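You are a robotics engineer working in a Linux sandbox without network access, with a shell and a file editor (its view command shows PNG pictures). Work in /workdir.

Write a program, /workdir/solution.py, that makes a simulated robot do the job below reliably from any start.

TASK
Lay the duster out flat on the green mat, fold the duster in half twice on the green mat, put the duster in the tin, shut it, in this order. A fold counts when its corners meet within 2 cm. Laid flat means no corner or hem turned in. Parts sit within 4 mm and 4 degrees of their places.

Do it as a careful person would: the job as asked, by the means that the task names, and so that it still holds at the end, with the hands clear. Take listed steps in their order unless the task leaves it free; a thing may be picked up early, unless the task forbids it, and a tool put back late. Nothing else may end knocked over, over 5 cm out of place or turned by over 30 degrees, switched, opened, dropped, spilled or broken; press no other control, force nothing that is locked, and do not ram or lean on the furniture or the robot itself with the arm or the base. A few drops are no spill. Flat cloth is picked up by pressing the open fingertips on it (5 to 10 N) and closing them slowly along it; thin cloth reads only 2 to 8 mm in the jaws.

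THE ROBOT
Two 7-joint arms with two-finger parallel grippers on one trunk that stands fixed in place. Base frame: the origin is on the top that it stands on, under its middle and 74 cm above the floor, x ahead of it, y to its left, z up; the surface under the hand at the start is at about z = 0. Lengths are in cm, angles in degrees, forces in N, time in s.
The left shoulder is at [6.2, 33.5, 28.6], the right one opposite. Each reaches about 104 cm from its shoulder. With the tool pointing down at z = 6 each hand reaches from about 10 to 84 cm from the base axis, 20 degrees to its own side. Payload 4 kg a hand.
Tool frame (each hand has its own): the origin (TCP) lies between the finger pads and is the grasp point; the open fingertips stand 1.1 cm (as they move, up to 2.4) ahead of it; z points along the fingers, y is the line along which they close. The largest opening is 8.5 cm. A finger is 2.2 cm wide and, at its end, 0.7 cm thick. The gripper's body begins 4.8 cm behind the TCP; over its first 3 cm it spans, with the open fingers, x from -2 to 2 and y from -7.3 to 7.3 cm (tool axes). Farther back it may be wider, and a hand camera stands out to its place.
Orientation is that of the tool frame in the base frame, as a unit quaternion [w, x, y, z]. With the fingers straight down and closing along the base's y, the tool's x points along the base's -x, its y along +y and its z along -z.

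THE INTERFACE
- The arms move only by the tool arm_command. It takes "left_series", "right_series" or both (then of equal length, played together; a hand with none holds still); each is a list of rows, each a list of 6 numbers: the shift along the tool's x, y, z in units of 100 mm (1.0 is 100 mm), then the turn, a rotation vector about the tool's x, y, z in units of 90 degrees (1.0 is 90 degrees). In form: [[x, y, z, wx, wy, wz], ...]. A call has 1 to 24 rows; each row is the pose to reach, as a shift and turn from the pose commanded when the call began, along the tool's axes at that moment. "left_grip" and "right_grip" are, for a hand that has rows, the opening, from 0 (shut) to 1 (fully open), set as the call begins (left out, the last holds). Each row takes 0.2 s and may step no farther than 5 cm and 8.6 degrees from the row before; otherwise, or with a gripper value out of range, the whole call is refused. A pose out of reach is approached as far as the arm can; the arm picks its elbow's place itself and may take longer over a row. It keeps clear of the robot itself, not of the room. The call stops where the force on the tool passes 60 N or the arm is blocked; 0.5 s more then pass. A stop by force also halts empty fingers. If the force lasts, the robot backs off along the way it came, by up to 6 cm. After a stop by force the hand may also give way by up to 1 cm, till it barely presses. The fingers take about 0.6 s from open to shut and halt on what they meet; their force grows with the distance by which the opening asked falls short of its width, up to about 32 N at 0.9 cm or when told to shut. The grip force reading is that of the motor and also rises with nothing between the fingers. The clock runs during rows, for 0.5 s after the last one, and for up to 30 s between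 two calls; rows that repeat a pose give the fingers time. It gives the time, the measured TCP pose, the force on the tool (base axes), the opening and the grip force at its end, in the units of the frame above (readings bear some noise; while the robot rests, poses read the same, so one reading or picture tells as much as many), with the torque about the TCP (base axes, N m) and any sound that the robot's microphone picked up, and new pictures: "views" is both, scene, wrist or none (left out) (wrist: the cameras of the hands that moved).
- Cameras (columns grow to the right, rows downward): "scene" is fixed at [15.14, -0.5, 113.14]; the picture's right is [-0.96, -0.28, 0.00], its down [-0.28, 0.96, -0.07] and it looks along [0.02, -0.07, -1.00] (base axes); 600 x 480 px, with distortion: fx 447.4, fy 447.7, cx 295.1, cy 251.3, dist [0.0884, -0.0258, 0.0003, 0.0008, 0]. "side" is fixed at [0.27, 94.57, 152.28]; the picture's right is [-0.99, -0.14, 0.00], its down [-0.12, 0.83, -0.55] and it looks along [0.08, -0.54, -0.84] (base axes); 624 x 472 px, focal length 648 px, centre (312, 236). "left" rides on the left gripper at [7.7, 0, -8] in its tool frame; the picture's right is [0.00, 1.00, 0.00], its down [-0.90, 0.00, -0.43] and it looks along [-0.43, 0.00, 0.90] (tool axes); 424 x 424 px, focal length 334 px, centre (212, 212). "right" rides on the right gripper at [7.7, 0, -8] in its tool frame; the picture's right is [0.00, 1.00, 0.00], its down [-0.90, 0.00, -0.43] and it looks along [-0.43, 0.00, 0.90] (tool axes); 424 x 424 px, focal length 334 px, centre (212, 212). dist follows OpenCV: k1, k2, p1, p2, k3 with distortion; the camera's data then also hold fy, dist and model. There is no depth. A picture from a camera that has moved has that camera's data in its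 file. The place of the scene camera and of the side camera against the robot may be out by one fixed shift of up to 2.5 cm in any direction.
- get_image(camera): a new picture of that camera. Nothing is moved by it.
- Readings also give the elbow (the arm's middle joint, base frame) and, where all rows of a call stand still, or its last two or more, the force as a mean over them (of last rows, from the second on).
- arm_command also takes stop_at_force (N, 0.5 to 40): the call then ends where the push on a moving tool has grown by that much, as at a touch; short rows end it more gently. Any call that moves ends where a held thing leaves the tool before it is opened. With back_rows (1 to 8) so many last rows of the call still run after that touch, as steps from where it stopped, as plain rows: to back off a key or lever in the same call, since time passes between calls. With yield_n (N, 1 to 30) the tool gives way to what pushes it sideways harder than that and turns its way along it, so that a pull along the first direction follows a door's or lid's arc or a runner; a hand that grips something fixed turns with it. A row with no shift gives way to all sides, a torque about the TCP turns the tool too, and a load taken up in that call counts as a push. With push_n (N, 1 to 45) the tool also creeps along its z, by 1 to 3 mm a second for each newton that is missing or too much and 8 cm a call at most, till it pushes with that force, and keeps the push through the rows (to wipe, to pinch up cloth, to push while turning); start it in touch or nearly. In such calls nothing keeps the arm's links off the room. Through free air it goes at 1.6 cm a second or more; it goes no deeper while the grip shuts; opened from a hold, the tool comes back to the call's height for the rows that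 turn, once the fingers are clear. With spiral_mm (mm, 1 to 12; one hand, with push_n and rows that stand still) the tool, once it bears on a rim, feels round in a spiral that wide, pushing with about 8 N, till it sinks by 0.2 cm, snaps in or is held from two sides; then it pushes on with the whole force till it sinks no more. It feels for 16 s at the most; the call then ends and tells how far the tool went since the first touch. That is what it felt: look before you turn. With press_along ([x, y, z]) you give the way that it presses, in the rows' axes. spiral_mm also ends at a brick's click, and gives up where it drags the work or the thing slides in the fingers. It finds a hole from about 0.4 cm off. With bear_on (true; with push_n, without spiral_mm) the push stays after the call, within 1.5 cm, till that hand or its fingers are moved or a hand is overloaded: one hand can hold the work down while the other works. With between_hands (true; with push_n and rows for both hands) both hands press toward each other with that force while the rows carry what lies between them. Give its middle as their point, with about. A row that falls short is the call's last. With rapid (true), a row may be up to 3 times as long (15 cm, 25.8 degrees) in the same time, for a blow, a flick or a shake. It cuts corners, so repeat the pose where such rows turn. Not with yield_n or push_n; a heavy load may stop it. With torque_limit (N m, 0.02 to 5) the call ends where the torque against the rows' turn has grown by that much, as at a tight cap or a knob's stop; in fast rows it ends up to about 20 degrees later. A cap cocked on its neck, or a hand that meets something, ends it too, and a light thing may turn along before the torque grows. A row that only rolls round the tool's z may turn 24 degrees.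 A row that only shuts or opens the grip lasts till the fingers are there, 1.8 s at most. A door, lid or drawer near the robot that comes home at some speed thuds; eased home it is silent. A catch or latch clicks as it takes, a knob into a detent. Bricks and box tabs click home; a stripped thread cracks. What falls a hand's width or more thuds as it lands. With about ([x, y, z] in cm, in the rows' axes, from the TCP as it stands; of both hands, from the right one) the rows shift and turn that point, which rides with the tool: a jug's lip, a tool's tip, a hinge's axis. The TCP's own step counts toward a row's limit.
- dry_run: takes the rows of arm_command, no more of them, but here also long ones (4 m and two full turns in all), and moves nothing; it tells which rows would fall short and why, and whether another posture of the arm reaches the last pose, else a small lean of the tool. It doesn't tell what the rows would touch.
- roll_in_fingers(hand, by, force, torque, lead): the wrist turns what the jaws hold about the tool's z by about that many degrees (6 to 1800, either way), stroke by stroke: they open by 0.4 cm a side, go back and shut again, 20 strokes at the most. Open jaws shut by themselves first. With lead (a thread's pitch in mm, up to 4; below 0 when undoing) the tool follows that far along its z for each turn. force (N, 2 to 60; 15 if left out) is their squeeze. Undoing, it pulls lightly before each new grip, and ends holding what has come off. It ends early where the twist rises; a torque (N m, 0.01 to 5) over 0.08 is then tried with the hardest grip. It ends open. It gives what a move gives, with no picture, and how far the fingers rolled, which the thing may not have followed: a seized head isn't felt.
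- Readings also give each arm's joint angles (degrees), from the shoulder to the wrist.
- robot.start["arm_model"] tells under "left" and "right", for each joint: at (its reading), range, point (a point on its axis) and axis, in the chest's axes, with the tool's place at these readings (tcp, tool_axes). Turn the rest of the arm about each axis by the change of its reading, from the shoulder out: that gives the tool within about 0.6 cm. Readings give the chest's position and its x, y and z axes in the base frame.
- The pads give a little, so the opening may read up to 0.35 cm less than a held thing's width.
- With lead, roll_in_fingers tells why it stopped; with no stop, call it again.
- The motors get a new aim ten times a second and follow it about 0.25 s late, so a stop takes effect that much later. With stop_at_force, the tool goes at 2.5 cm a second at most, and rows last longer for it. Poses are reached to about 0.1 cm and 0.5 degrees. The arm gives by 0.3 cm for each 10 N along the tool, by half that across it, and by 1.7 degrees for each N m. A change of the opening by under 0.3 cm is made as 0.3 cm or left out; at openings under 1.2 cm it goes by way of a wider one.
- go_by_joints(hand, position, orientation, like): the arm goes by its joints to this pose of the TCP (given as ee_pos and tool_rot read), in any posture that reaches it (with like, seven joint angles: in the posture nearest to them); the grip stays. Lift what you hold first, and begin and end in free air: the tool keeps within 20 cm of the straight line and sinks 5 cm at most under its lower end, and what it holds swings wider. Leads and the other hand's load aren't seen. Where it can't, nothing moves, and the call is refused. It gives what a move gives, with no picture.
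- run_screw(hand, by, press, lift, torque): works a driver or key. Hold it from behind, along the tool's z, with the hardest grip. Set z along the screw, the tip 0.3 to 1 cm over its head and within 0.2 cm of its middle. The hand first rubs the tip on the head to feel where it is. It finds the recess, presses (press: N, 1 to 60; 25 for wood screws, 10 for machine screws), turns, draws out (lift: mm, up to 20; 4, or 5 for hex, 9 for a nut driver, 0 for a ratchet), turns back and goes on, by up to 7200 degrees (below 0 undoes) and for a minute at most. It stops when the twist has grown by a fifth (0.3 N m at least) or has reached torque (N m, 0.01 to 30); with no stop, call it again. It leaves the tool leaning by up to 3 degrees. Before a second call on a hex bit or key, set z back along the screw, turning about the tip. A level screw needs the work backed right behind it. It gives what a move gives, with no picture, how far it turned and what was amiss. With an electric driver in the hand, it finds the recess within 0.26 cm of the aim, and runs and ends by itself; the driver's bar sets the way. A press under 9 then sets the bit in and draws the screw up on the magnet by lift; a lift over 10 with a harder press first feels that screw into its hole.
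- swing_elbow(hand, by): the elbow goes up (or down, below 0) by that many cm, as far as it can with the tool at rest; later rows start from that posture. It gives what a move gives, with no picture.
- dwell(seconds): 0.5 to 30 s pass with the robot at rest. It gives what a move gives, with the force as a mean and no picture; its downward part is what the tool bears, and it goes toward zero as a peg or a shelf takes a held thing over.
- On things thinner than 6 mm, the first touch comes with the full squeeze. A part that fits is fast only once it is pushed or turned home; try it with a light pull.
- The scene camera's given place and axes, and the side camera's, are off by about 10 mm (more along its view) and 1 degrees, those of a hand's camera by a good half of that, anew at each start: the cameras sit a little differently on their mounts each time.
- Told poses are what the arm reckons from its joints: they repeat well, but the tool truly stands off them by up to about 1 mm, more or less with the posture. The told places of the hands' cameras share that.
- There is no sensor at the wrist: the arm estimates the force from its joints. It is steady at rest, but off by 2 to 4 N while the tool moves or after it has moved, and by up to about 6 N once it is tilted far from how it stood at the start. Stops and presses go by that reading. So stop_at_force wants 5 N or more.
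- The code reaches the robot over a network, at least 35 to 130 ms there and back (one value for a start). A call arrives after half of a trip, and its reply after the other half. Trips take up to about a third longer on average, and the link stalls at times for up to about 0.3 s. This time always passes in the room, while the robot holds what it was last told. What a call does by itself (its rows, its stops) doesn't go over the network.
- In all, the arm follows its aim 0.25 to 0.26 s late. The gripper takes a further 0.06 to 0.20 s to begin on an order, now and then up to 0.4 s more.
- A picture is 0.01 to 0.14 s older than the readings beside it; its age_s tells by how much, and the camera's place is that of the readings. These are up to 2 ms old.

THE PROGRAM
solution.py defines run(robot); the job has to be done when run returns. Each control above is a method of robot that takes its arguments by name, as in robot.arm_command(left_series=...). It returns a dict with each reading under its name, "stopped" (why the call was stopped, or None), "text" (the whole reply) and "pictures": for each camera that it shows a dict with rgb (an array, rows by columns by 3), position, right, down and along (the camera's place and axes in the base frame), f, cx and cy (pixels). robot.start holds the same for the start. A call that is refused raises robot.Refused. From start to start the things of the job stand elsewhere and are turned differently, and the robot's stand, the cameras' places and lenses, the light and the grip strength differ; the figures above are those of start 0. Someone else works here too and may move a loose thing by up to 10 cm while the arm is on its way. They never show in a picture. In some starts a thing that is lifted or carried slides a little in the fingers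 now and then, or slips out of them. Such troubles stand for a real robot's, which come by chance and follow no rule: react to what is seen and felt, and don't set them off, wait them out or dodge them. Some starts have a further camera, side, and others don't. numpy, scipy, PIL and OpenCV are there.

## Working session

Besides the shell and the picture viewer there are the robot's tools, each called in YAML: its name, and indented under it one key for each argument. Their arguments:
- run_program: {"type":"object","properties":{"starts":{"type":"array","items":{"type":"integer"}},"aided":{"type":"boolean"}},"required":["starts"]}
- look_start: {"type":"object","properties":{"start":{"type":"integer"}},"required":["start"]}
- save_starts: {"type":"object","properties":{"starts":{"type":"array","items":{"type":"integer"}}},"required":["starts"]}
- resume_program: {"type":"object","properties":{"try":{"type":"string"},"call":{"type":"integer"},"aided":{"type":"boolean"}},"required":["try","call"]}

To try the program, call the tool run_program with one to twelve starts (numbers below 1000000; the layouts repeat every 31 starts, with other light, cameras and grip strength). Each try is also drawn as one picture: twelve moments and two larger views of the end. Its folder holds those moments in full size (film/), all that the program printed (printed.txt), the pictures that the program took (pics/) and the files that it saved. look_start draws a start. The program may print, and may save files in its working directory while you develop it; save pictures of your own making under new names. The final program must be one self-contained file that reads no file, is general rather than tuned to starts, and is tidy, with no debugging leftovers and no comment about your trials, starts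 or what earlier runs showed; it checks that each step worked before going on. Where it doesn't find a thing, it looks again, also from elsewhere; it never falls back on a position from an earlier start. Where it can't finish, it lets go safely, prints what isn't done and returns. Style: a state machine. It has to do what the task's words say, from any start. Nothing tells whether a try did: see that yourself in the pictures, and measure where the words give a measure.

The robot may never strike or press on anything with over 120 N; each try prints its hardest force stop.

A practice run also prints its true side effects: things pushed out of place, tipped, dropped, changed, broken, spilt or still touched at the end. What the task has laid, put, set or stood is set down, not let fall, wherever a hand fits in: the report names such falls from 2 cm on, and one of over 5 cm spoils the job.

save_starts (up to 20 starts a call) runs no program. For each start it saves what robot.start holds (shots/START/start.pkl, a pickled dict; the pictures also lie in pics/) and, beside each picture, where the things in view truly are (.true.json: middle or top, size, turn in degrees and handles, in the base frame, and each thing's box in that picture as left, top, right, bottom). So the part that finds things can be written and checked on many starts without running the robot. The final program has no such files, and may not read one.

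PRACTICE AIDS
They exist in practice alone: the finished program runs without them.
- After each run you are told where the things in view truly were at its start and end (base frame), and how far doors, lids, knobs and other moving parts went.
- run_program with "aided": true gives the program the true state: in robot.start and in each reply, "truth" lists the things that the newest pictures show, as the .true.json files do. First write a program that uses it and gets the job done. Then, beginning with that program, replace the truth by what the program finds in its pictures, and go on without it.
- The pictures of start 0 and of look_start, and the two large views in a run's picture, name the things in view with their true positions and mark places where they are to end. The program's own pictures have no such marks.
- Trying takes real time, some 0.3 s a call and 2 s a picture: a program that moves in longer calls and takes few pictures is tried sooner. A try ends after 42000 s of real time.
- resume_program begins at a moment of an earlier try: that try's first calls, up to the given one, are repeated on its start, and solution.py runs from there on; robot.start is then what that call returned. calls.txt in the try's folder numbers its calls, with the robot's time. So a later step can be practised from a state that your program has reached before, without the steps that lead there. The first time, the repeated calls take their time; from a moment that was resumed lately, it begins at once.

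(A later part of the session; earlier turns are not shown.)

```bash
cd /workdir; cat dev/hands.py
```

```text
# ---------------------------------------------------------------- taking hold of cloth

# How far in from the edge the fingers stand, their opening and push, by how much the ridge that they gather is
# turned from the inward direction, and how far along that ridge they are set off. Two fingers on the cloth gather
# its top layer alone; to gather all, one stands on the mat beside it, lower by the layers' thickness. The hand may be
# turned by up to the leeway where it lacks room.
Pinch = namedtuple("Pinch", "depth opening push askew aside layers leeway", defaults=[0, 0.0, 0.0, 24])
ON_TOP = Pinch(3.0, 3.6, 7.5)
AT_HEM = Pinch(2.0, 3.6, 7.5)
AT_CORNER = Pinch(1.7, 4.0, 7.0, 45, 3.7, leeway=10)
AT_CREASE = Pinch(1.1, 3.6, 7.5, 90, layers=0.25)
AT_PACKET = Pinch(1.7, 5.7, 15.0, 90, layers=0.6)
PRESSING = Pinch(4.0, 0.6, 5.0, leeway=66)
LEANS = np.array([pose((0, 0), 0, 0, lean, toward) for lean in (12, 26) for toward in range(0, 360, 45)] + [0 * UP])
# The hand that takes an edge by its faces: how far it reaches in, its opening, its tilt about the edge, its lean along
# it, and its roll while it goes in under the raised corner.
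SCOOP_DEPTH, SCOOP_OPENING, SCOOP_TILT, SCOOP_LEAN, SCOOP_ROLL = 3.5, 7.0, -45.0, 15.0, 32.0
# How far from the crease it goes in, where it begins to comb the layers out, and the slots that it closes to for that.
SCOOP_ENTRY, COMB_START, COMB_SLOTS = 4.8, 6.8, (0.7, 0.5, 0.38)
# Its depth, height and tilt on the way in, and on the way out if it has got nothing.
ENTRY_PATH = ((-13, 9, -12), (-4, 2.5, -38), (-1.5, 1.3, SCOOP_TILT), (SCOOP_DEPTH, 1.3, SCOOP_TILT))
EXIT_PATH = ((-1, 1.5, -42), (-3, 5, -30), (-3, 11, 0))
# The hand that raises the corner: how far from the crease it pinches, and how it turns and leans to make way.
RAISE_ASIDE, RAISE_TURN, RAISE_LEAN = 0.9, -25.0, np.array([34.0, -14.0])
# Its distance from the edge and from the crease, its height, and the share of that turn and lean.
RAISE_PATH = ((2.8, 1.1, 2.5, 0.3), (3.3, 1.5, 4.3, 0.65), (4.0, 2.0, 6.0, 1))
LOWER_PATH = ((3.3, 1.6, 4.6, 1), (2.8, 1.1, 2.6, 1))
LEAVE_PATH = ((5, 0.5, 5.5, 1), (9, -1, 12, 0.7))


def edge_on(place, z, inward, opening, tilt, roll=0.0):
    """The pose of the right hand, tilted about an edge, that has its outer fingertip at a place and height."""
    along, way = np.r_[unit(inward - 90), 0], np.r_[unit(inward), 0]
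    turns = Rot.from_rotvec([-tilt * along, SCOOP_LEAN * way, roll * UP[:3]], degrees=True)
    side, across, body = (turns[0] * turns[1] * turns[2]).apply([along, way, UP[:3]])
    drawn_back = FINGER_LINK - np.sqrt(FINGER_LINK**2 - max(opening / 2 - FINGER, 0)**2)
    middle = np.r_[place, z] + opening / 2 * across - drawn_back * body
    p = pose(middle, middle[2], 0, np.degrees(np.arccos(body[2])), heading(body))
    p[3] = heading(lean_matrix(p[None])[0].T @ side)
    return unwound("right", p)


class Hands:
    """The ways in which a hand takes, carries and lets go of cloth."""

    def __init__(self, arms, eyes, scene):
        self.arms, self.eyes, self.scene = arms, eyes, scene
        self.wary = True

    def options(self, hand, tip, pinch, later=()):
        """Poses with both fingertips level for a pinch at a tip, the best first, and their costs.

        later holds the (place, turn) pairs that the hand is to go on to.
        """
        axis = tip.inward + pinch.askew
        spot = tip.place + pinch.depth * unit(tip.inward) + pinch.aside * unit(axis)
        twists = np.linspace(-pinch.leeway, pinch.leeway, 5 if pinch.leeway > 10 else 3)
        side, twist, lean = np.array(list(product((0, 180), twists, range(-22, 33, 6)))).T
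        heights = 0.3 + self.scene.support(spot) + 1.1 * np.sin(np.radians(abs(lean)))
        poses = unwound(hand, [pose(spot, z, axis + s + t, l, axis + t) for z, s, t, l in zip(heights, side, twist, lean)])
        room = np.minimum(room_for(hand, poses, self.arms.boxes), room_for(hand, poses + 9 * UP, self.arms.boxes) + 1)
        cost = (twist / max(pinch.leeway, 24))**2 + (lean / 14)**2 + (pinch.aside > 0) * (np.minimum(lean, 0) / 6)**2
        cost = cost + 2 * np.maximum(1.5 - room, 0)**2
        for (xy, turn), yaw in product(later, np.unique(poses[:, 3])):
            ends = pose(xy, 2.5, yaw + turn) + LEANS
            cramped = max(2 - room_for(hand, ends, self.arms.boxes).max(), 0)
            cost[poses[:, 3] == yaw] += (roll_excess(hand, xy, yaw + turn) / 8)**2 + cramped**2 / 2
        return poses[cost.argsort()], np.sort(cost)

    def nearer_hand(self, tip, pinch, later, rather):
        """The hand that can best work alone at a tip, its pose there and the cost of that."""
        best = {hand: [column[0] for column in self.options(hand, tip, pinch, later)] for hand in HANDS}
        hand = min(HANDS, key=lambda h: best[h][1] + 2 * (h != rather))
        return hand, *best[hand]

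    def hover(self, hand, p, opening):
        """Takes the hand over pose p, with its camera nearly above the fingertips' place, and looks."""
        over = np.array([p + pose(-back * unit(p[3]), 11, 0) for back in (5, 2.5, 0)])
        room = room_for(hand, over, self.arms.boxes, self.arms.balls(OTHER[hand]))
        self.arms.travel(hand, over[np.minimum(room, 1.5).argmax()], grip={hand: opening})
        return Outline([self.eyes.snap(hand, close=True)], p[:2], 9, blue_hides=self.scene.tin.outside(p) > 0)

    def compare(self, close, outline):
        """Gives a step up if the duster has been moved since it was planned, but not twice running."""
        self.wary = not (self.wary and close.differs(outline))
        if not self.wary:
            raise Trouble("the duster is not where it was")

    def take(self, hand, p, tip, pinch, outline):
        """Looks again at a tip of the outline and pinches the cloth there."""
        for attempt in range(3):
            close = self.hover(hand, p, pinch.opening)
            again = close.tip_near(tip.place, 2.5) if tip.quality > 0 else None
            if again is not None:
                p = p + pose(again.place - tip.place, 0, 0)
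                tip = again
            elif attempt == 0 and not self.arms.holds(OTHER[hand]):
                self.compare(close, outline)
            if self.arms.pinch(hand, p, pinch.opening, pinch.push + attempt):
                return
            self.back_off(hand, p, tip.inward, pinch.opening)
            p, pinch = p + pose(0.8 * unit(tip.inward), 0, 0), pinch._replace(opening=pinch.opening + 0.5)
        raise Trouble("the duster does not come into the fingers")

    def take_layers(self, hand, inside, inward, pinch, outline):
        """Pinches all layers at a fold, which lies straight outward from a place inside the outline."""
        def upon(seen):
            spot = seen.rim_toward(inside, inward + 180) + pinch.depth * unit(inward)
            tilt = np.degrees(pinch.layers / (pinch.opening + FINGER))
            return unwound(hand, pose(spot, 0.5, inward - 90, tilt, inward + 180))

        p, least = upon(outline), 0.7 * pinch.layers - 0.13
        for attempt in range(4):
            close = self.hover(hand, p, pinch.opening)
            if attempt == 0:
                self.compare(close, outline)
            p = upon(close) if close.area > 20 else p
            if self.arms.pinch(hand, p, pinch.opening, pinch.push, inward) and self.arms.width(hand) > least:
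                return
            self.back_off(hand, p, inward, pinch.opening)
            pinch = pinch._replace(depth=pinch.depth + 0.1, opening=pinch.opening + 0.2)
        raise Trouble("the duster does not come into the fingers")

    def back_off(self, hand, p, inward, opening):
        """Lets go after a pinch at pose p, stroking outward what it has pushed in."""
        self.arms.hold([hand], 2, grip={hand: opening})
        self.arms.move({hand: [p + UP, p + pose(-2 * unit(inward), 1, 0), p + 6 * UP]}, step=1.5)

    def scoop(self, outline, shape, aside):
        """Takes all layers at a shape's near edge by their faces, so far aside of its crease; gives the edge's place.

        The left hand raises the crease's corner. The right goes in beneath it and slides along under the edge.
        """
        def reaching(aside, depth=SCOOP_DEPTH, z=1.3, opening=SCOOP_OPENING, tilt=SCOOP_TILT, roll=0):
            return edge_on(corner + depth * way + aside * side, z, shape.yaw, opening, tilt, roll)

        def raising(path):
            return [np.r_[corner + depth * way + off * side, z, yaw + share * RAISE_TURN, share * RAISE_LEAN @ shape.axes()]
                    for depth, off, z, share in path]

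        def close(aside, *widths):
            for width in widths:
                arms.play({"right": np.tile(reaching(aside, opening=max(width, 0.3)), (3, 1))}, grip={"right": width})

        def comb():
            """Draws the layers out through a narrowing slot; False if that pulls the crease from the left hand."""
            close(COMB_START, 4.5, 2.5)
            for slot in COMB_SLOTS:
                arms.move({"right": reaching(COMB_START, opening=1.3)}, step=1.2, grip={"right": 1.3})
                close(COMB_START, slot)
                arms.move({"right": reaching(aside, opening=slot)}, step=0.6, stop_at_force=8)
                arms.hold(["right"], 2, grip={"right": 1.3})
                if not arms.holds("left"):
                    return False
            return True

        arms, (way, side) = self.arms, shape.axes()
        edge = outline.rim_toward(shape.at(0, aside - FOLDED / 2), shape.yaw + 180)
        corner = edge - aside * side
        entry = [reaching(SCOOP_ENTRY, depth, z, tilt=tilt, roll=SCOOP_ROLL) for depth, z, tilt in ENTRY_PATH]
        arms.travel("right", entry[0], grip={"right": SCOOP_OPENING})
        self.take_layers("left", corner + 6 * way + RAISE_ASIDE * side, shape.yaw, AT_CREASE, outline)
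        yaw = arms.where("left")[3]
        self.make_sure(arms.move({"left": raising(RAISE_PATH)}, step=1.0, turn=4), "left")
        under = (arms.move({"right": entry[1:3]}, step=2.0, stop_at_force=15)
                 and arms.move({"right": entry[3]}, step=1.0, stop_at_force=15))
        slide = [reaching((SCOOP_ENTRY + COMB_START) / 2, roll=0.6 * SCOOP_ROLL), reaching(COMB_START, roll=7)]
        arms.move({"left": raising(LOWER_PATH), "right": slide if under else entry[0]}, step=0.8, turn=4)
        combed = under and comb()
        arms.hold(["left"], 2, grip={"left": 2.4})
        arms.move({"left": raising(LEAVE_PATH)})
        if combed:
            close(aside, 0)
        self.scene.park("left")
        if not arms.holds("right") or arms.width("right") < 0.15:
            if under:
                close(aside, 2.5)
                arms.move({"right": [reaching(aside, depth, z, 2.5, tilt) for depth, z, tilt in EXIT_PATH]}, step=1.2)
            raise Trouble("the duster's edge does not come between the fingers")
        return edge

    def make_sure(self, arrived, *hands):
        """Makes sure that hands which carry the duster have arrived and still hold it."""
        if not all(self.arms.holds(hand) for hand in hands):
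            raise Trouble("the duster slipped out of the fingers")
        if not arrived:
            raise Trouble("the hands were stopped on their way")

    def carry(self, routes, step=2.5, **options):
        self.make_sure(self.arms.glide(routes, fixed_end=False, step=step, **options), *routes)

    def lift(self, *hands):
        self.arms.glide({hand: self.arms.where(hand) + 10 * UP for hand in hands}, fixed_end=False)


class Pair:
    """Both hands holding the duster, on a line that runs from the right hand to the left."""

    def __init__(self, hands, tips, pinches, later):
        """Plans the grips; later holds, by hand, the (place, turn) pairs that it is to go on to."""
        self.hands, self.arms, self.tips, self.pinches = hands, hands.arms, tips, pinches
        self.along = nearest(heading(tips["left"].place - tips["right"].place), 45)
        (lefts, left_cost), (rights, right_cost) = (hands.options(h, tips[h], pinches[h], later[h]) for h in HANDS)
        i, k, apart = np.indices((10, 10, 3)).reshape(3, -1) * [[1], [1], [12]]
        leaning = rights[k] + np.outer(apart, pose((0, 0), 0, 0, 1, self.along + 180))
        gaps = [ball_gap(arm_balls("left", lefts[i] + z * UP), arm_balls("right", leaning)) for z in (0, 9)]
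        cramped = np.maximum(1.5 - np.min(gaps + [room_for("right", leaning, self.arms.boxes) + 1], axis=0), 0)
        cost = left_cost[i] + right_cost[k] + 2 * cramped**2 + (apart / 16)**2
        best = cost.argmin()
        self.cost, self.apart, self.poses = cost[best], apart[best], {"left": lefts[i[best]], "right": rights[k[best]]}

    def take(self, outline):
        arms = self.arms
        self.hands.scene.park("left")
        self.hands.take("right", self.poses["right"], self.tips["right"], self.pinches["right"], outline)
        self.hands.carry({"right": arms.where("right") + pose((0, 0), 0.4, 0, self.apart, self.along + 180)})
        self.hands.take("left", self.poses["left"], self.tips["left"], self.pinches["left"], outline)
        left, right = (arms.where(hand) for hand in HANDS)
        self.middle, self.span = (left + right)[:2] / 2, dist(left[:2], right[:2])
        self.along = nearest(heading((left - right)[:2]), self.along)
        self.yaws = {"left": left[3] - self.along, "right": right[3] - self.along}
        self.apart = np.clip(1.5 * (20 - self.span), 0, 16)

    def routes(self, stops):
        """Poses for stops of (middle, height, heading of the line, lean to its left)."""
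        return {hand: [pose(middle + side * self.span / 2 * unit(along), z, along + self.yaws[hand], lean, along + 90)
                       + pose((0, 0), 0, 0, side * self.apart, along) for middle, z, along, lean in stops]
                for hand, side in (("left", 1), ("right", -1))}

    def go(self, stops, **options):
        self.hands.carry(self.routes(stops), **options)
        self.middle, _, self.along, _ = stops[-1]

    def stretch(self, most):
        """Draws the hands apart till the cloth between them is taut."""
        goal = self.arms.where("left") + pose((most - self.span) * unit(self.along), 0, 0)
        self.arms.move({"left": goal}, step=0.35, stop_at_force=5)
        self.span = dist(*(self.arms.where(hand)[:2] for hand in HANDS))
        self.apart = np.clip(1.5 * (20 - self.span), 0, 16)

    def release(self, ahead=0.0):
        """Opens the fingers a little, strokes the freed edge down to the line's left and lifts the hands."""
        self.arms.hold(HANDS, 3, grip=dict.fromkeys(HANDS, 2.3))
        if ahead:
            way = unit(self.along + 90)
            self.arms.glide({hand: [self.arms.where(hand) * (1 - UP) + pose(d * way, z, 0) for d, z in ((1.5, 1.0), (ahead, 0.7))]
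                             for hand in HANDS}, fixed_end=False, step=1.2)
        self.hands.lift(*HANDS)
```

```bash
cd /workdir; cat dev/scene.py dev/flat.py dev/fold.py
```

```text
# ---------------------------------------------------------------- the things

PARK = {"left": pose((20, 62), 31, 60), "right": pose((46, -36), 24, 0)}
ROOM = [Rect((115, 0), 0, (100, 400), 200), Rect((0, -111), 0, (400, 100), 200), Rect((50, 92), 0, (28, 100), 32)]
SEARCH = np.array([(36, -20), (42, 4), (30, -40), (18, -14), (24, 18)], float)
TIN_SIDE, TIN_HEIGHT, TIN_WALL = 18.6, 5.0, 0.5
LID_HEIGHT, IN_TIN = 1.5, 1.0


class Scene:
    """Finds the things and keeps where they were last seen."""

    def __init__(self, arms, eyes):
        self.arms, self.eyes = arms, eyes
        self.mat = self.tin = self.lid = self.duster = None
        self.mind()

    def mind(self, *boxes):
        """Sets which boxes the arms keep clear of, besides the room."""
        self.arms.boxes = ROOM + list(boxes)

    def park(self, hand):
        if dist(self.arms.where(hand)[:3], PARK[hand][:3]) > 2:
            self.arms.travel(hand, unwound(hand, PARK[hand]))

    def overview(self, colour, least):
        """A colour's largest patch on the work top, from the fixed camera, if need be with the arms aside."""
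        for aside in ((), HANDS):
            for hand in aside:
                self.park(hand)
            chart = Chart([self.eyes.snap("scene")], colour, (25, -10), 48, 0.5).keep_largest(2.0)
            if chart.area > least:
                return chart
        return None

    def find_mat(self):
        """Finds the mat, and by it how the hand cameras sit on their mounts."""
        seen = self.overview("green", 700)
        if seen is None:
            raise Trouble("the mat is not in sight")
        rough = bounding(seen.rim, 0.2)
        corner = max(rough.corners(), key=lambda c: c[0] - c[1])
        near = corner + (rough.centre - corner) * 0.35
        views = {"left": ((near, 32, 8, -140), (near, 26, 8, 50), (rough.centre, 56, 18, -40)),
                 "right": ((rough.centre, 56, 18, 70), (near, 26, 8, -30), (near, 32, 8, 170))}
        sights = []
        for hand, places in views.items():
            self.park(OTHER[hand])
            sights += [(hand, self.eyes.look(hand, *place)) for place in places]
        wide = Chart([sights[2][1], sights[3][1]], "green", rough.centre, 35, 0.4).keep_largest(1.5)
        if wide.area < 700:
            raise Trouble("the mat is not in sight")
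        mat, fixes = calibrate(sights, bounding(wide.rim, 0.2))
        self.mat = mat.facing(0)
        self.eyes.fixes.update(fixes)

    def find_boxes(self):
        """Finds the tin and its lid, from as many places as that takes."""
        self.park("left")
        sights = []
        for place in SEARCH:
            sights.append(self.eyes.look("right", place, 62, 20))
            found = {knob: square for square, knob in find_squares(sights, TIN_SIDE, (30, -15), 45, 0.45)}
            if len(found) == 2:
                self.tin, self.lid = fit_box(sights, found[False], TIN_HEIGHT)[0], fit_box(sights, found[True], LID_HEIGHT)[0]
                return self.mind(self.tin, self.lid)
        raise Trouble("the tin and its lid are not both in sight")

    def measure(self, box):
        """Looks closely at a box that was seen before, and follows it if it has been moved."""
        self.park("left")
        for turn in (None, None, 120):
            sight = self.eyes.look("right", box.centre, 32 + box.top, 12, turn and self.arms.where("right")[3] + turn)
            before = box.centre
            if self.follow(box, [sight]) > 0.6 and dist(box.centre, before) < 4:
                return sight
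        self.find_boxes()
        raise Trouble("the tin or its lid was not where it had been")

    def find_knob(self):
        """The place of the lid's knob, however the lid lies, as seen from straight above."""
        self.park("left")
        for place in ((self.tin.centre + self.lid.centre) / 2, self.tin.centre, self.lid.centre, *SEARCH):
            for height, reach in ((56, 28), (32, 9)):
                place = place if place is None else knob_in(self.eyes.look("right", place, height, reach / 2), place, reach)
            if place is not None:
                return place
        raise Trouble("the lid is not in sight")

    @staticmethod
    def follow(box, sights):
        """Fits a box's place to sights; gives the share of its outline that they bear out."""
        guesses = [box] + [square for square, _ in find_squares(sights, TIN_SIDE, box.centre, 13, 0.15)[:1]]
        fit, share = max((fit_box(sights, guess, box.top) for guess in guesses), key=lambda f: f[1])
        if share > 0.25:
            box.centre, box.yaw = fit.centre, nearest(fit.yaw, box.yaw, 90)
        return share

    def find_duster(self):
        """The duster's outline, from as many places as it takes to see nearly all of it."""
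        if self.duster is None:
            seen = self.overview("yellow", 40)
            self.duster = SEARCH[0] if seen is None else seen.rim.mean(0)
        hand = "left" if self.duster[1] < -8 and self.duster[0] < 25 else "right"
        self.park(OTHER[hand])
        sights, places = [], list(SEARCH)
        while len(sights) < 3 and places:
            yaw = self.arms.where(hand)[3] + 110 if sights else None
            sights.append(self.eyes.look(hand, self.duster, 48, 16, yaw))
            outline = Outline(sights, self.duster, 30)
            if outline.area < 60:
                sights, self.duster = [], places.pop(0)
                continue
            self.duster = outline.centre
            if outline.open.mean() > 0.95:
                break
        if not sights:
            self.duster = None
            raise Trouble("the duster is not in sight")
        return outline

    def support(self, xy):
        """The height of what cloth lies on at a place."""
        return self.lid.top if self.lid.outside(xy) < 1 else IN_TIN if self.tin.outside(xy) < -TIN_WALL else 0.0


# ---------------------------------------------------------------- laying flat

POSTS = (((6, 33), 4.7), ((0, 0), 5.4), ((6, -33), 4.7))
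# The edge that the fingers hold ends so far ahead of them.
FLOP = 4.5
# Distance before the end and height of the hands on their way down; the lower hem first skims the table.
LAY_PATH = ((32, 30), (31, 24.8), (26, 23.2), (21, 20), (15, 15), (8, 9), (2.5, 4.2), (0, 2.0))
# Places against the mat's middle, each with the height at which hanging cloth passes it.
DRAG_PATH = (((6, -22), 38), ((9, -10), 25), ((15, 1), 13), ((16.7, 15), 4.5))


def spare(sheet, mat):
    """How far (cm) a sheet lies inside the mat and off the robot's feet."""
    feet = [sheet.outside(np.array(centre)) - radius for centre, radius in POSTS]
    return min(0.5 - mat.outside(sheet.corners()).max(), *feet)


def resting_place(sheet, mat):
    """The place on the mat that has room for a sheet and takes the least turning."""
    def cost(v):
        room = min(spare(Rect(v[:2], v[2], sheet.size), mat), 1.5)
        return ((v[2] - sheet.yaw) / 40)**2 + dist(v[:2], sheet.centre) / 200 - room

    starts = [np.r_[mat.centre, sheet.yaw + turn] for turn in (-30, 0, 30)]
    fits = [minimize(cost, v, method="Nelder-Mead", options={"initial_simplex": v + np.eye(4, 3) * 3, "xatol": 0.05})
            for v in starts]
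    v = min(fits, key=lambda fit: fit.fun).x
    return Rect(v[:2], v[2], sheet.size)


class Spreader:
    """Opens the duster and places it on the mat."""

    def __init__(self, hands):
        self.hands, self.arms, self.scene = hands, hands.arms, hands.scene

    def trail(self, hand, inward, hanging):
        """Draws the cloth that one hand holds over the mat, so that it trails behind and opens."""
        start = self.arms.where(hand)
        route, place, facing = [start + UP * max((38 if hanging else 4) - start[2], 0)], start[:2], inward
        for spot, z in DRAG_PATH[0 if hanging else 1:]:
            spot = self.scene.mat.at(*spot)
            facing = nearest(heading(place - spot) if len(route) > hanging else self.scene.mat.yaw - 105, facing)
            yaw = start[3] + facing - inward
            route.append(pose(spot, z if hanging else 4.5, yaw + roll_excess(hand, spot, yaw)))
            place = spot
        self.hands.carry({hand: route + [route[-1] + pose(3.5 * unit(facing), -3.3, 0)]})
        self.arms.hold([hand], 2, grip={hand: 3.0})
        self.hands.lift(hand)

    def drag(self, outline, attempt, corner=None):
        """Takes the duster by one point and trails it: flat where it lies before the mat, else hanging."""
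        mat, tin = self.scene.mat, self.scene.tin
        way = unit(mat.yaw + 75)
        tips = outline.tips + [outline.farthest(heading(way) + turn) for turn in (0, -90, 180, 90)]
        hanging = attempt > 1 or (outline.centre - mat.centre) @ way > -15 or tin.outside(outline.rim).min() < 0.5
        if corner:
            tips, hanging = [corner], True
        elif tin.outside(outline.centre) < 0:
            tips = [Tip(tin.centre - ON_TOP.depth * unit(tin.yaw), tin.yaw, 0)]
            self.scene.mind(self.scene.lid)
        plans = []
        for tip in tips:
            later = [(mat.at(*DRAG_PATH[-1][0]), nearest(mat.yaw - 97 - tip.inward, 0))]
            hand, p, cost = self.hands.nearer_hand(tip, ON_TOP, later, "left")
            plans.append((cost - 3 * tip.quality - (0 if hanging else tip.place @ way), hand, p, tip))
        plans.sort(key=lambda plan: plan[0])
        _, hand, p, tip = plans[attempt % 2 if hanging and len(plans) > 1 else 0]
        self.scene.park(OTHER[hand])
        self.hands.take(hand, p, tip, ON_TOP, outline)
        self.trail(hand, tip.inward, hanging)
        self.scene.mind(tin, self.scene.lid)
        self.scene.duster = mat.at(11, -2)

    def plan_lay(self, outline, doubled, skip):
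        """A pair of tips to lift the duster by: the best but for skip, or None if there is none.

        Where it still lies doubled, the top layer alone is taken, and rather not at the edge that it was laid by.
        """
        tips = outline.tips + [outline.farthest(direction) for direction in range(0, 360, 45)]
        lines = []
        for right, left in product(tips, repeat=2):
            line = left.place - right.place
            along, length = nearest(heading(line), 45), np.linalg.norm(line)
            if 12 < length < SIDE + 2 and -55 < along < 130:
                side = np.sign(cross(line, outline.centre - right.place))
                askew = nearest(np.array([right.inward - side * 45, left.inward - side * 135]), along) - along
                merit = (right.quality + 0.1) * (left.quality + 0.1) * np.exp(-askew @ askew / 60**2)
                whole_hem = 0.15 + np.exp(-((outline.between(right.place, left.place) - HEM) / 2.2)**2)
                merit *= whole_hem * min(length / SIDE, 1)**2 * (1 if side > 0 else 0.1 if doubled else 0.4)
                lines.append((merit, along, {"left": left, "right": right}))
        plans = []
        for merit, along, tips in sorted(lines, key=lambda line: -line[0])[:8]:
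            pinches, later, sheet = {}, {}, self.laying_place()
            for hand, side in zip(HANDS, (1, -1)):
                off = nearest(along + 90 + side * 90 - tips[hand].inward, 0)
                square = tips[hand].quality > 0.3 and 15 < abs(off) < 85 and not doubled
                pinches[hand] = AT_CORNER._replace(askew=45 * np.sign(off)) if square else ON_TOP._replace(askew=off)
                later[hand] = [(sheet.at(side * (12.8 - pinches[hand].aside), SIDE / 2), sheet.yaw - along + off - pinches[hand].askew)]
            pair = Pair(self.hands, tips, pinches, later)
            if pair.cost < 14:
                plans.append((merit * np.exp(-pair.cost / 8), pair))
        return sorted(plans, key=lambda plan: -plan[0])[skip % len(plans)][1] if plans else None

    def laying_place(self):
        """Where both hands have room to lay the duster down: over the mat's far edge."""
        return Rect(self.scene.mat.at(8, -3.5), self.scene.mat.yaw + 14, SIDE)

    def lay(self, outline, pair):
        """Lifts the duster by two tips till it hangs, stretches it and trails it down."""
        sheet, along = self.laying_place(), pair.along
        pair.take(outline)
        taut = SIDE - 0.8 - sum(pinch.aside for pinch in pair.pinches.values())
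        pair.span = min(pair.span, taut - 4)
        pair.go([(pair.middle, 5, pair.along, 0)])
        for hand in HANDS:
            pair.yaws[hand] += nearest(along - pair.tips[hand].inward - pair.pinches[hand].askew, 0, 180) + pair.along - along
        stops = [(sheet.at(0, SIDE / 2 - FLOP - before), z, sheet.yaw, 0) for before, z in LAY_PATH]
        pair.go([(pair.middle, 20, pair.along, 0), (sheet.at(2, -12), 34, sheet.yaw, 0)])
        pair.stretch(taut)
        pair.go(stops[:1])
        pair.go(stops[1:], step=1.8)
        pair.release(5.0)
        self.scene.duster = sheet.centre

    def tug(self, outline, tip, shift, turn=0.0, curl=0.0, depth=PRESSING.depth):
        """Slides a tip along under the pressing fingertips, then strokes outward over what curls up there."""
        arms, end = self.arms, tip.place + shift + depth * unit(tip.inward + turn)
        hand, p, _ = self.hands.nearer_hand(tip, PRESSING._replace(depth=depth), [(end, turn)], "right")
        self.scene.park(OTHER[hand])
        self.hands.compare(self.hands.hover(hand, p, PRESSING.opening), outline)
        push = arms.bear_on(hand, p, PRESSING.opening, PRESSING.push) + PRESSING.push
        rows = arms.steer({hand: turned(arms.where(hand), end, turn)}, fixed_end=False)
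        arms.press(hand, arms.trace(rows, 0.9, 6)[hand], push)
        if curl:
            raised = arms.where(hand) + 0.75 * UP
            stroke = arms.trace({hand: [raised, raised - pose((depth + curl) * unit(tip.inward), 0, 0)]}, 0.9)
            arms.play({hand: stroke[hand][:1 + np.cumprod(arms.margin(stroke)[1:] > 0.8).sum()]})
        self.hands.lift(hand)
        self.scene.duster = outline.centre + shift / 2

    def smooth(self, outline, sheet, tips, skip):
        """Draws the duster out where it falls shortest, at a corner or at the middle of a side.

        A ridge or a curl is drawn out at its own end. What is tucked under unrolls when the other end is drawn away.
        """
        plain = np.array([tip.quality for tip in tips])
        plain = np.r_[plain, (plain + np.roll(plain, 1)) / 2]
        tips = tips + [Tip(outline.rim_toward(outline.centre, way), way + 180, 0) for way in sheet.yaw + np.arange(0, 360, 90)]
        short = np.repeat([DIAGONAL, SIDE], 4) / 2 - [dist(tip.place, outline.centre) for tip in tips]
        opposite = [2, 3, 0, 1, 6, 7, 4, 5]
        across = short + short[opposite]
        tucked = (across > 2.8) & (np.minimum(plain, plain[opposite]) < 0.5)
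        costs = [self.hands.nearer_hand(tip, PRESSING, (), "right")[2] / 4 + 0.3 * unit(tip.inward)[1] for tip in tips]
        k = np.argsort(costs - across - np.where(tucked, 2 * plain, short / 2))[skip % len(tips)]
        unrolling = tucked[k] and plain[k] > plain[opposite[k]]
        pull, curl = (across[k] + 1.5, 0) if unrolling else (across[k], np.clip(across[k], 0.5, 3))
        self.tug(outline, tips[k], -pull * unit(tips[k].inward), curl=curl)

    def rub_out(self, outline, tip, corner, again):
        """Unrolls a tip that falls short of its corner: rubs it inward, then draws it out by the freed tip."""
        short, way = max(dist(tip.place, corner), 1.2), unit(tip.inward)
        self.tug(outline, tip, (1.3 + 1.2 * short) * way, depth=0.8 if again else 1.3 + short)
        outline = self.scene.find_duster()
        freed = outline.rim_toward(tip.place + (4 + 2 * short) * way, tip.inward + 180)
        self.tug(outline, Tip(freed, tip.inward, 0), corner - 0.3 * way - freed, depth=1.2)

    def place(self, outline, sheet, tips):
        """Slides the flat duster wholly onto the mat, by the corner that has the longest way out."""
        goal = resting_place(sheet, self.scene.mat)
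        shifts = goal.corners() - [tip.place for tip in tips]
        k = np.argmin([shift @ unit(tip.inward) - np.linalg.norm(shift) / 2 for shift, tip in zip(shifts, tips)])
        self.tug(outline, tips[k], shifts[k], goal.yaw - sheet.yaw)


# ---------------------------------------------------------------- folding

# Distance before the end, height and lean of the hands while they lay the hanging halves down.
DRAPE_PATH = ((19.7, 15, 15), (18.4, 12.9, 15), (14.4, 11.7, 15), (10, 9.4, 17), (5, 5.3, 21), (0, 1.0, 25))
# Where the hands end that, against the mat's middle.
DRAPE_END = np.array([15.0, -1.9])
# Share of the way, height as a share of it, and tilt of the hand that takes one end of the strip over to the other.
FLIP_PATH = ((0.03, 0.12, -39), (0.18, 0.3, -25), (0.5, 0.41, -5), (0.75, 0.35, 8), (0.95, 0.2, 12), (1, 0.05, 13))
# Distance, height and tilt of the open hand that then strokes the end down and leaves.
FLIP_STROKE = ((-0.5, 2.0, 8), (1.0, 1.7, 2), (3.8, 1.5, 0), (3.8, 5, 0), (0, 12, 0))
# How far from the crease that hand holds the end, and how far short of the other end it lets go.
FLIP_ASIDE, FLIP_SHORT = 9.3, 4.8


def fold_sheet(hands, outline, tips):
    """Lifts the duster along its middle line, turns it by a quarter and lays the hanging halves down together."""
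    mat = hands.scene.mat
    corners = np.array([tip.place for tip in tips])
    near, *_, far = sorted((corners + np.roll(corners, 1, 0)) / 2, key=lambda middle: middle @ unit(mat.yaw))
    along = heading(far - near)
    near, far = (outline.rim_toward((near + far) / 2, along + turn) for turn in (180, 0))
    later = {hand: [(mat.at(*DRAPE_END + [0, side * SIDE / 2]), mat.yaw + 90 - along)] for hand, side in zip(HANDS, (1, -1))}
    pair = Pair(hands, {"right": Tip(near, along, 0), "left": Tip(far, along + 180, 0)}, dict.fromkeys(HANDS, AT_HEM), later)
    pair.take(outline)
    pair.go([(pair.middle, 15, pair.along, 0), (mat.at(*DRAPE_END - [9, 0]), 15, mat.yaw + 50, -5)])
    pair.go([(mat.at(*DRAPE_END - [before, 0]), z, mat.yaw + 90, -lean) for before, z, lean in DRAPE_PATH], step=2.0)
    pair.release()
    hands.scene.duster = mat.at(*DRAPE_END - [5, 0])


def straighten_strip(spreader, outline, strip):
    """Draws out the end of the strip's crease that falls shortest."""
    ends = [(outline.farthest(strip.yaw + turn).place, strip.at(*strip.size * [side, -1] / 2), strip.yaw + turn + 180)
            for side, turn in ((1, -45), (-1, -135))]
    place, corner, inward = max(ends, key=lambda end: dist(*end[:2]))
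    spreader.tug(outline, Tip(place, inward, 0), corner - place, curl=0.5)


def fold_strip(hands, outline, strip):
    """Takes the right end of the once folded duster over onto its left end."""
    arms, way = hands.arms, strip.yaw
    near = hands.scoop(outline, strip, FLIP_ASIDE)
    start, end = near + SCOOP_DEPTH * unit(way), outline.rim_toward(near + FOLDED * unit(way), way) - FLIP_SHORT * unit(way)
    route = [edge_on(start + share * (end - start), 1.1 + z * dist(start, end), way, 0.3, tilt) for share, z, tilt in FLIP_PATH]
    hands.make_sure(arms.move({"right": route}, step=1.5, turn=5), "right")
    arms.hold(["right"], 3, grip={"right": 3.4})
    arms.move({"right": [edge_on(end + d * unit(way), z, way, 3.4, tilt) for d, z, tilt in FLIP_STROKE]}, step=1.2)
    hands.scene.duster = strip.centre + SIDE / 4 * unit(way)
```

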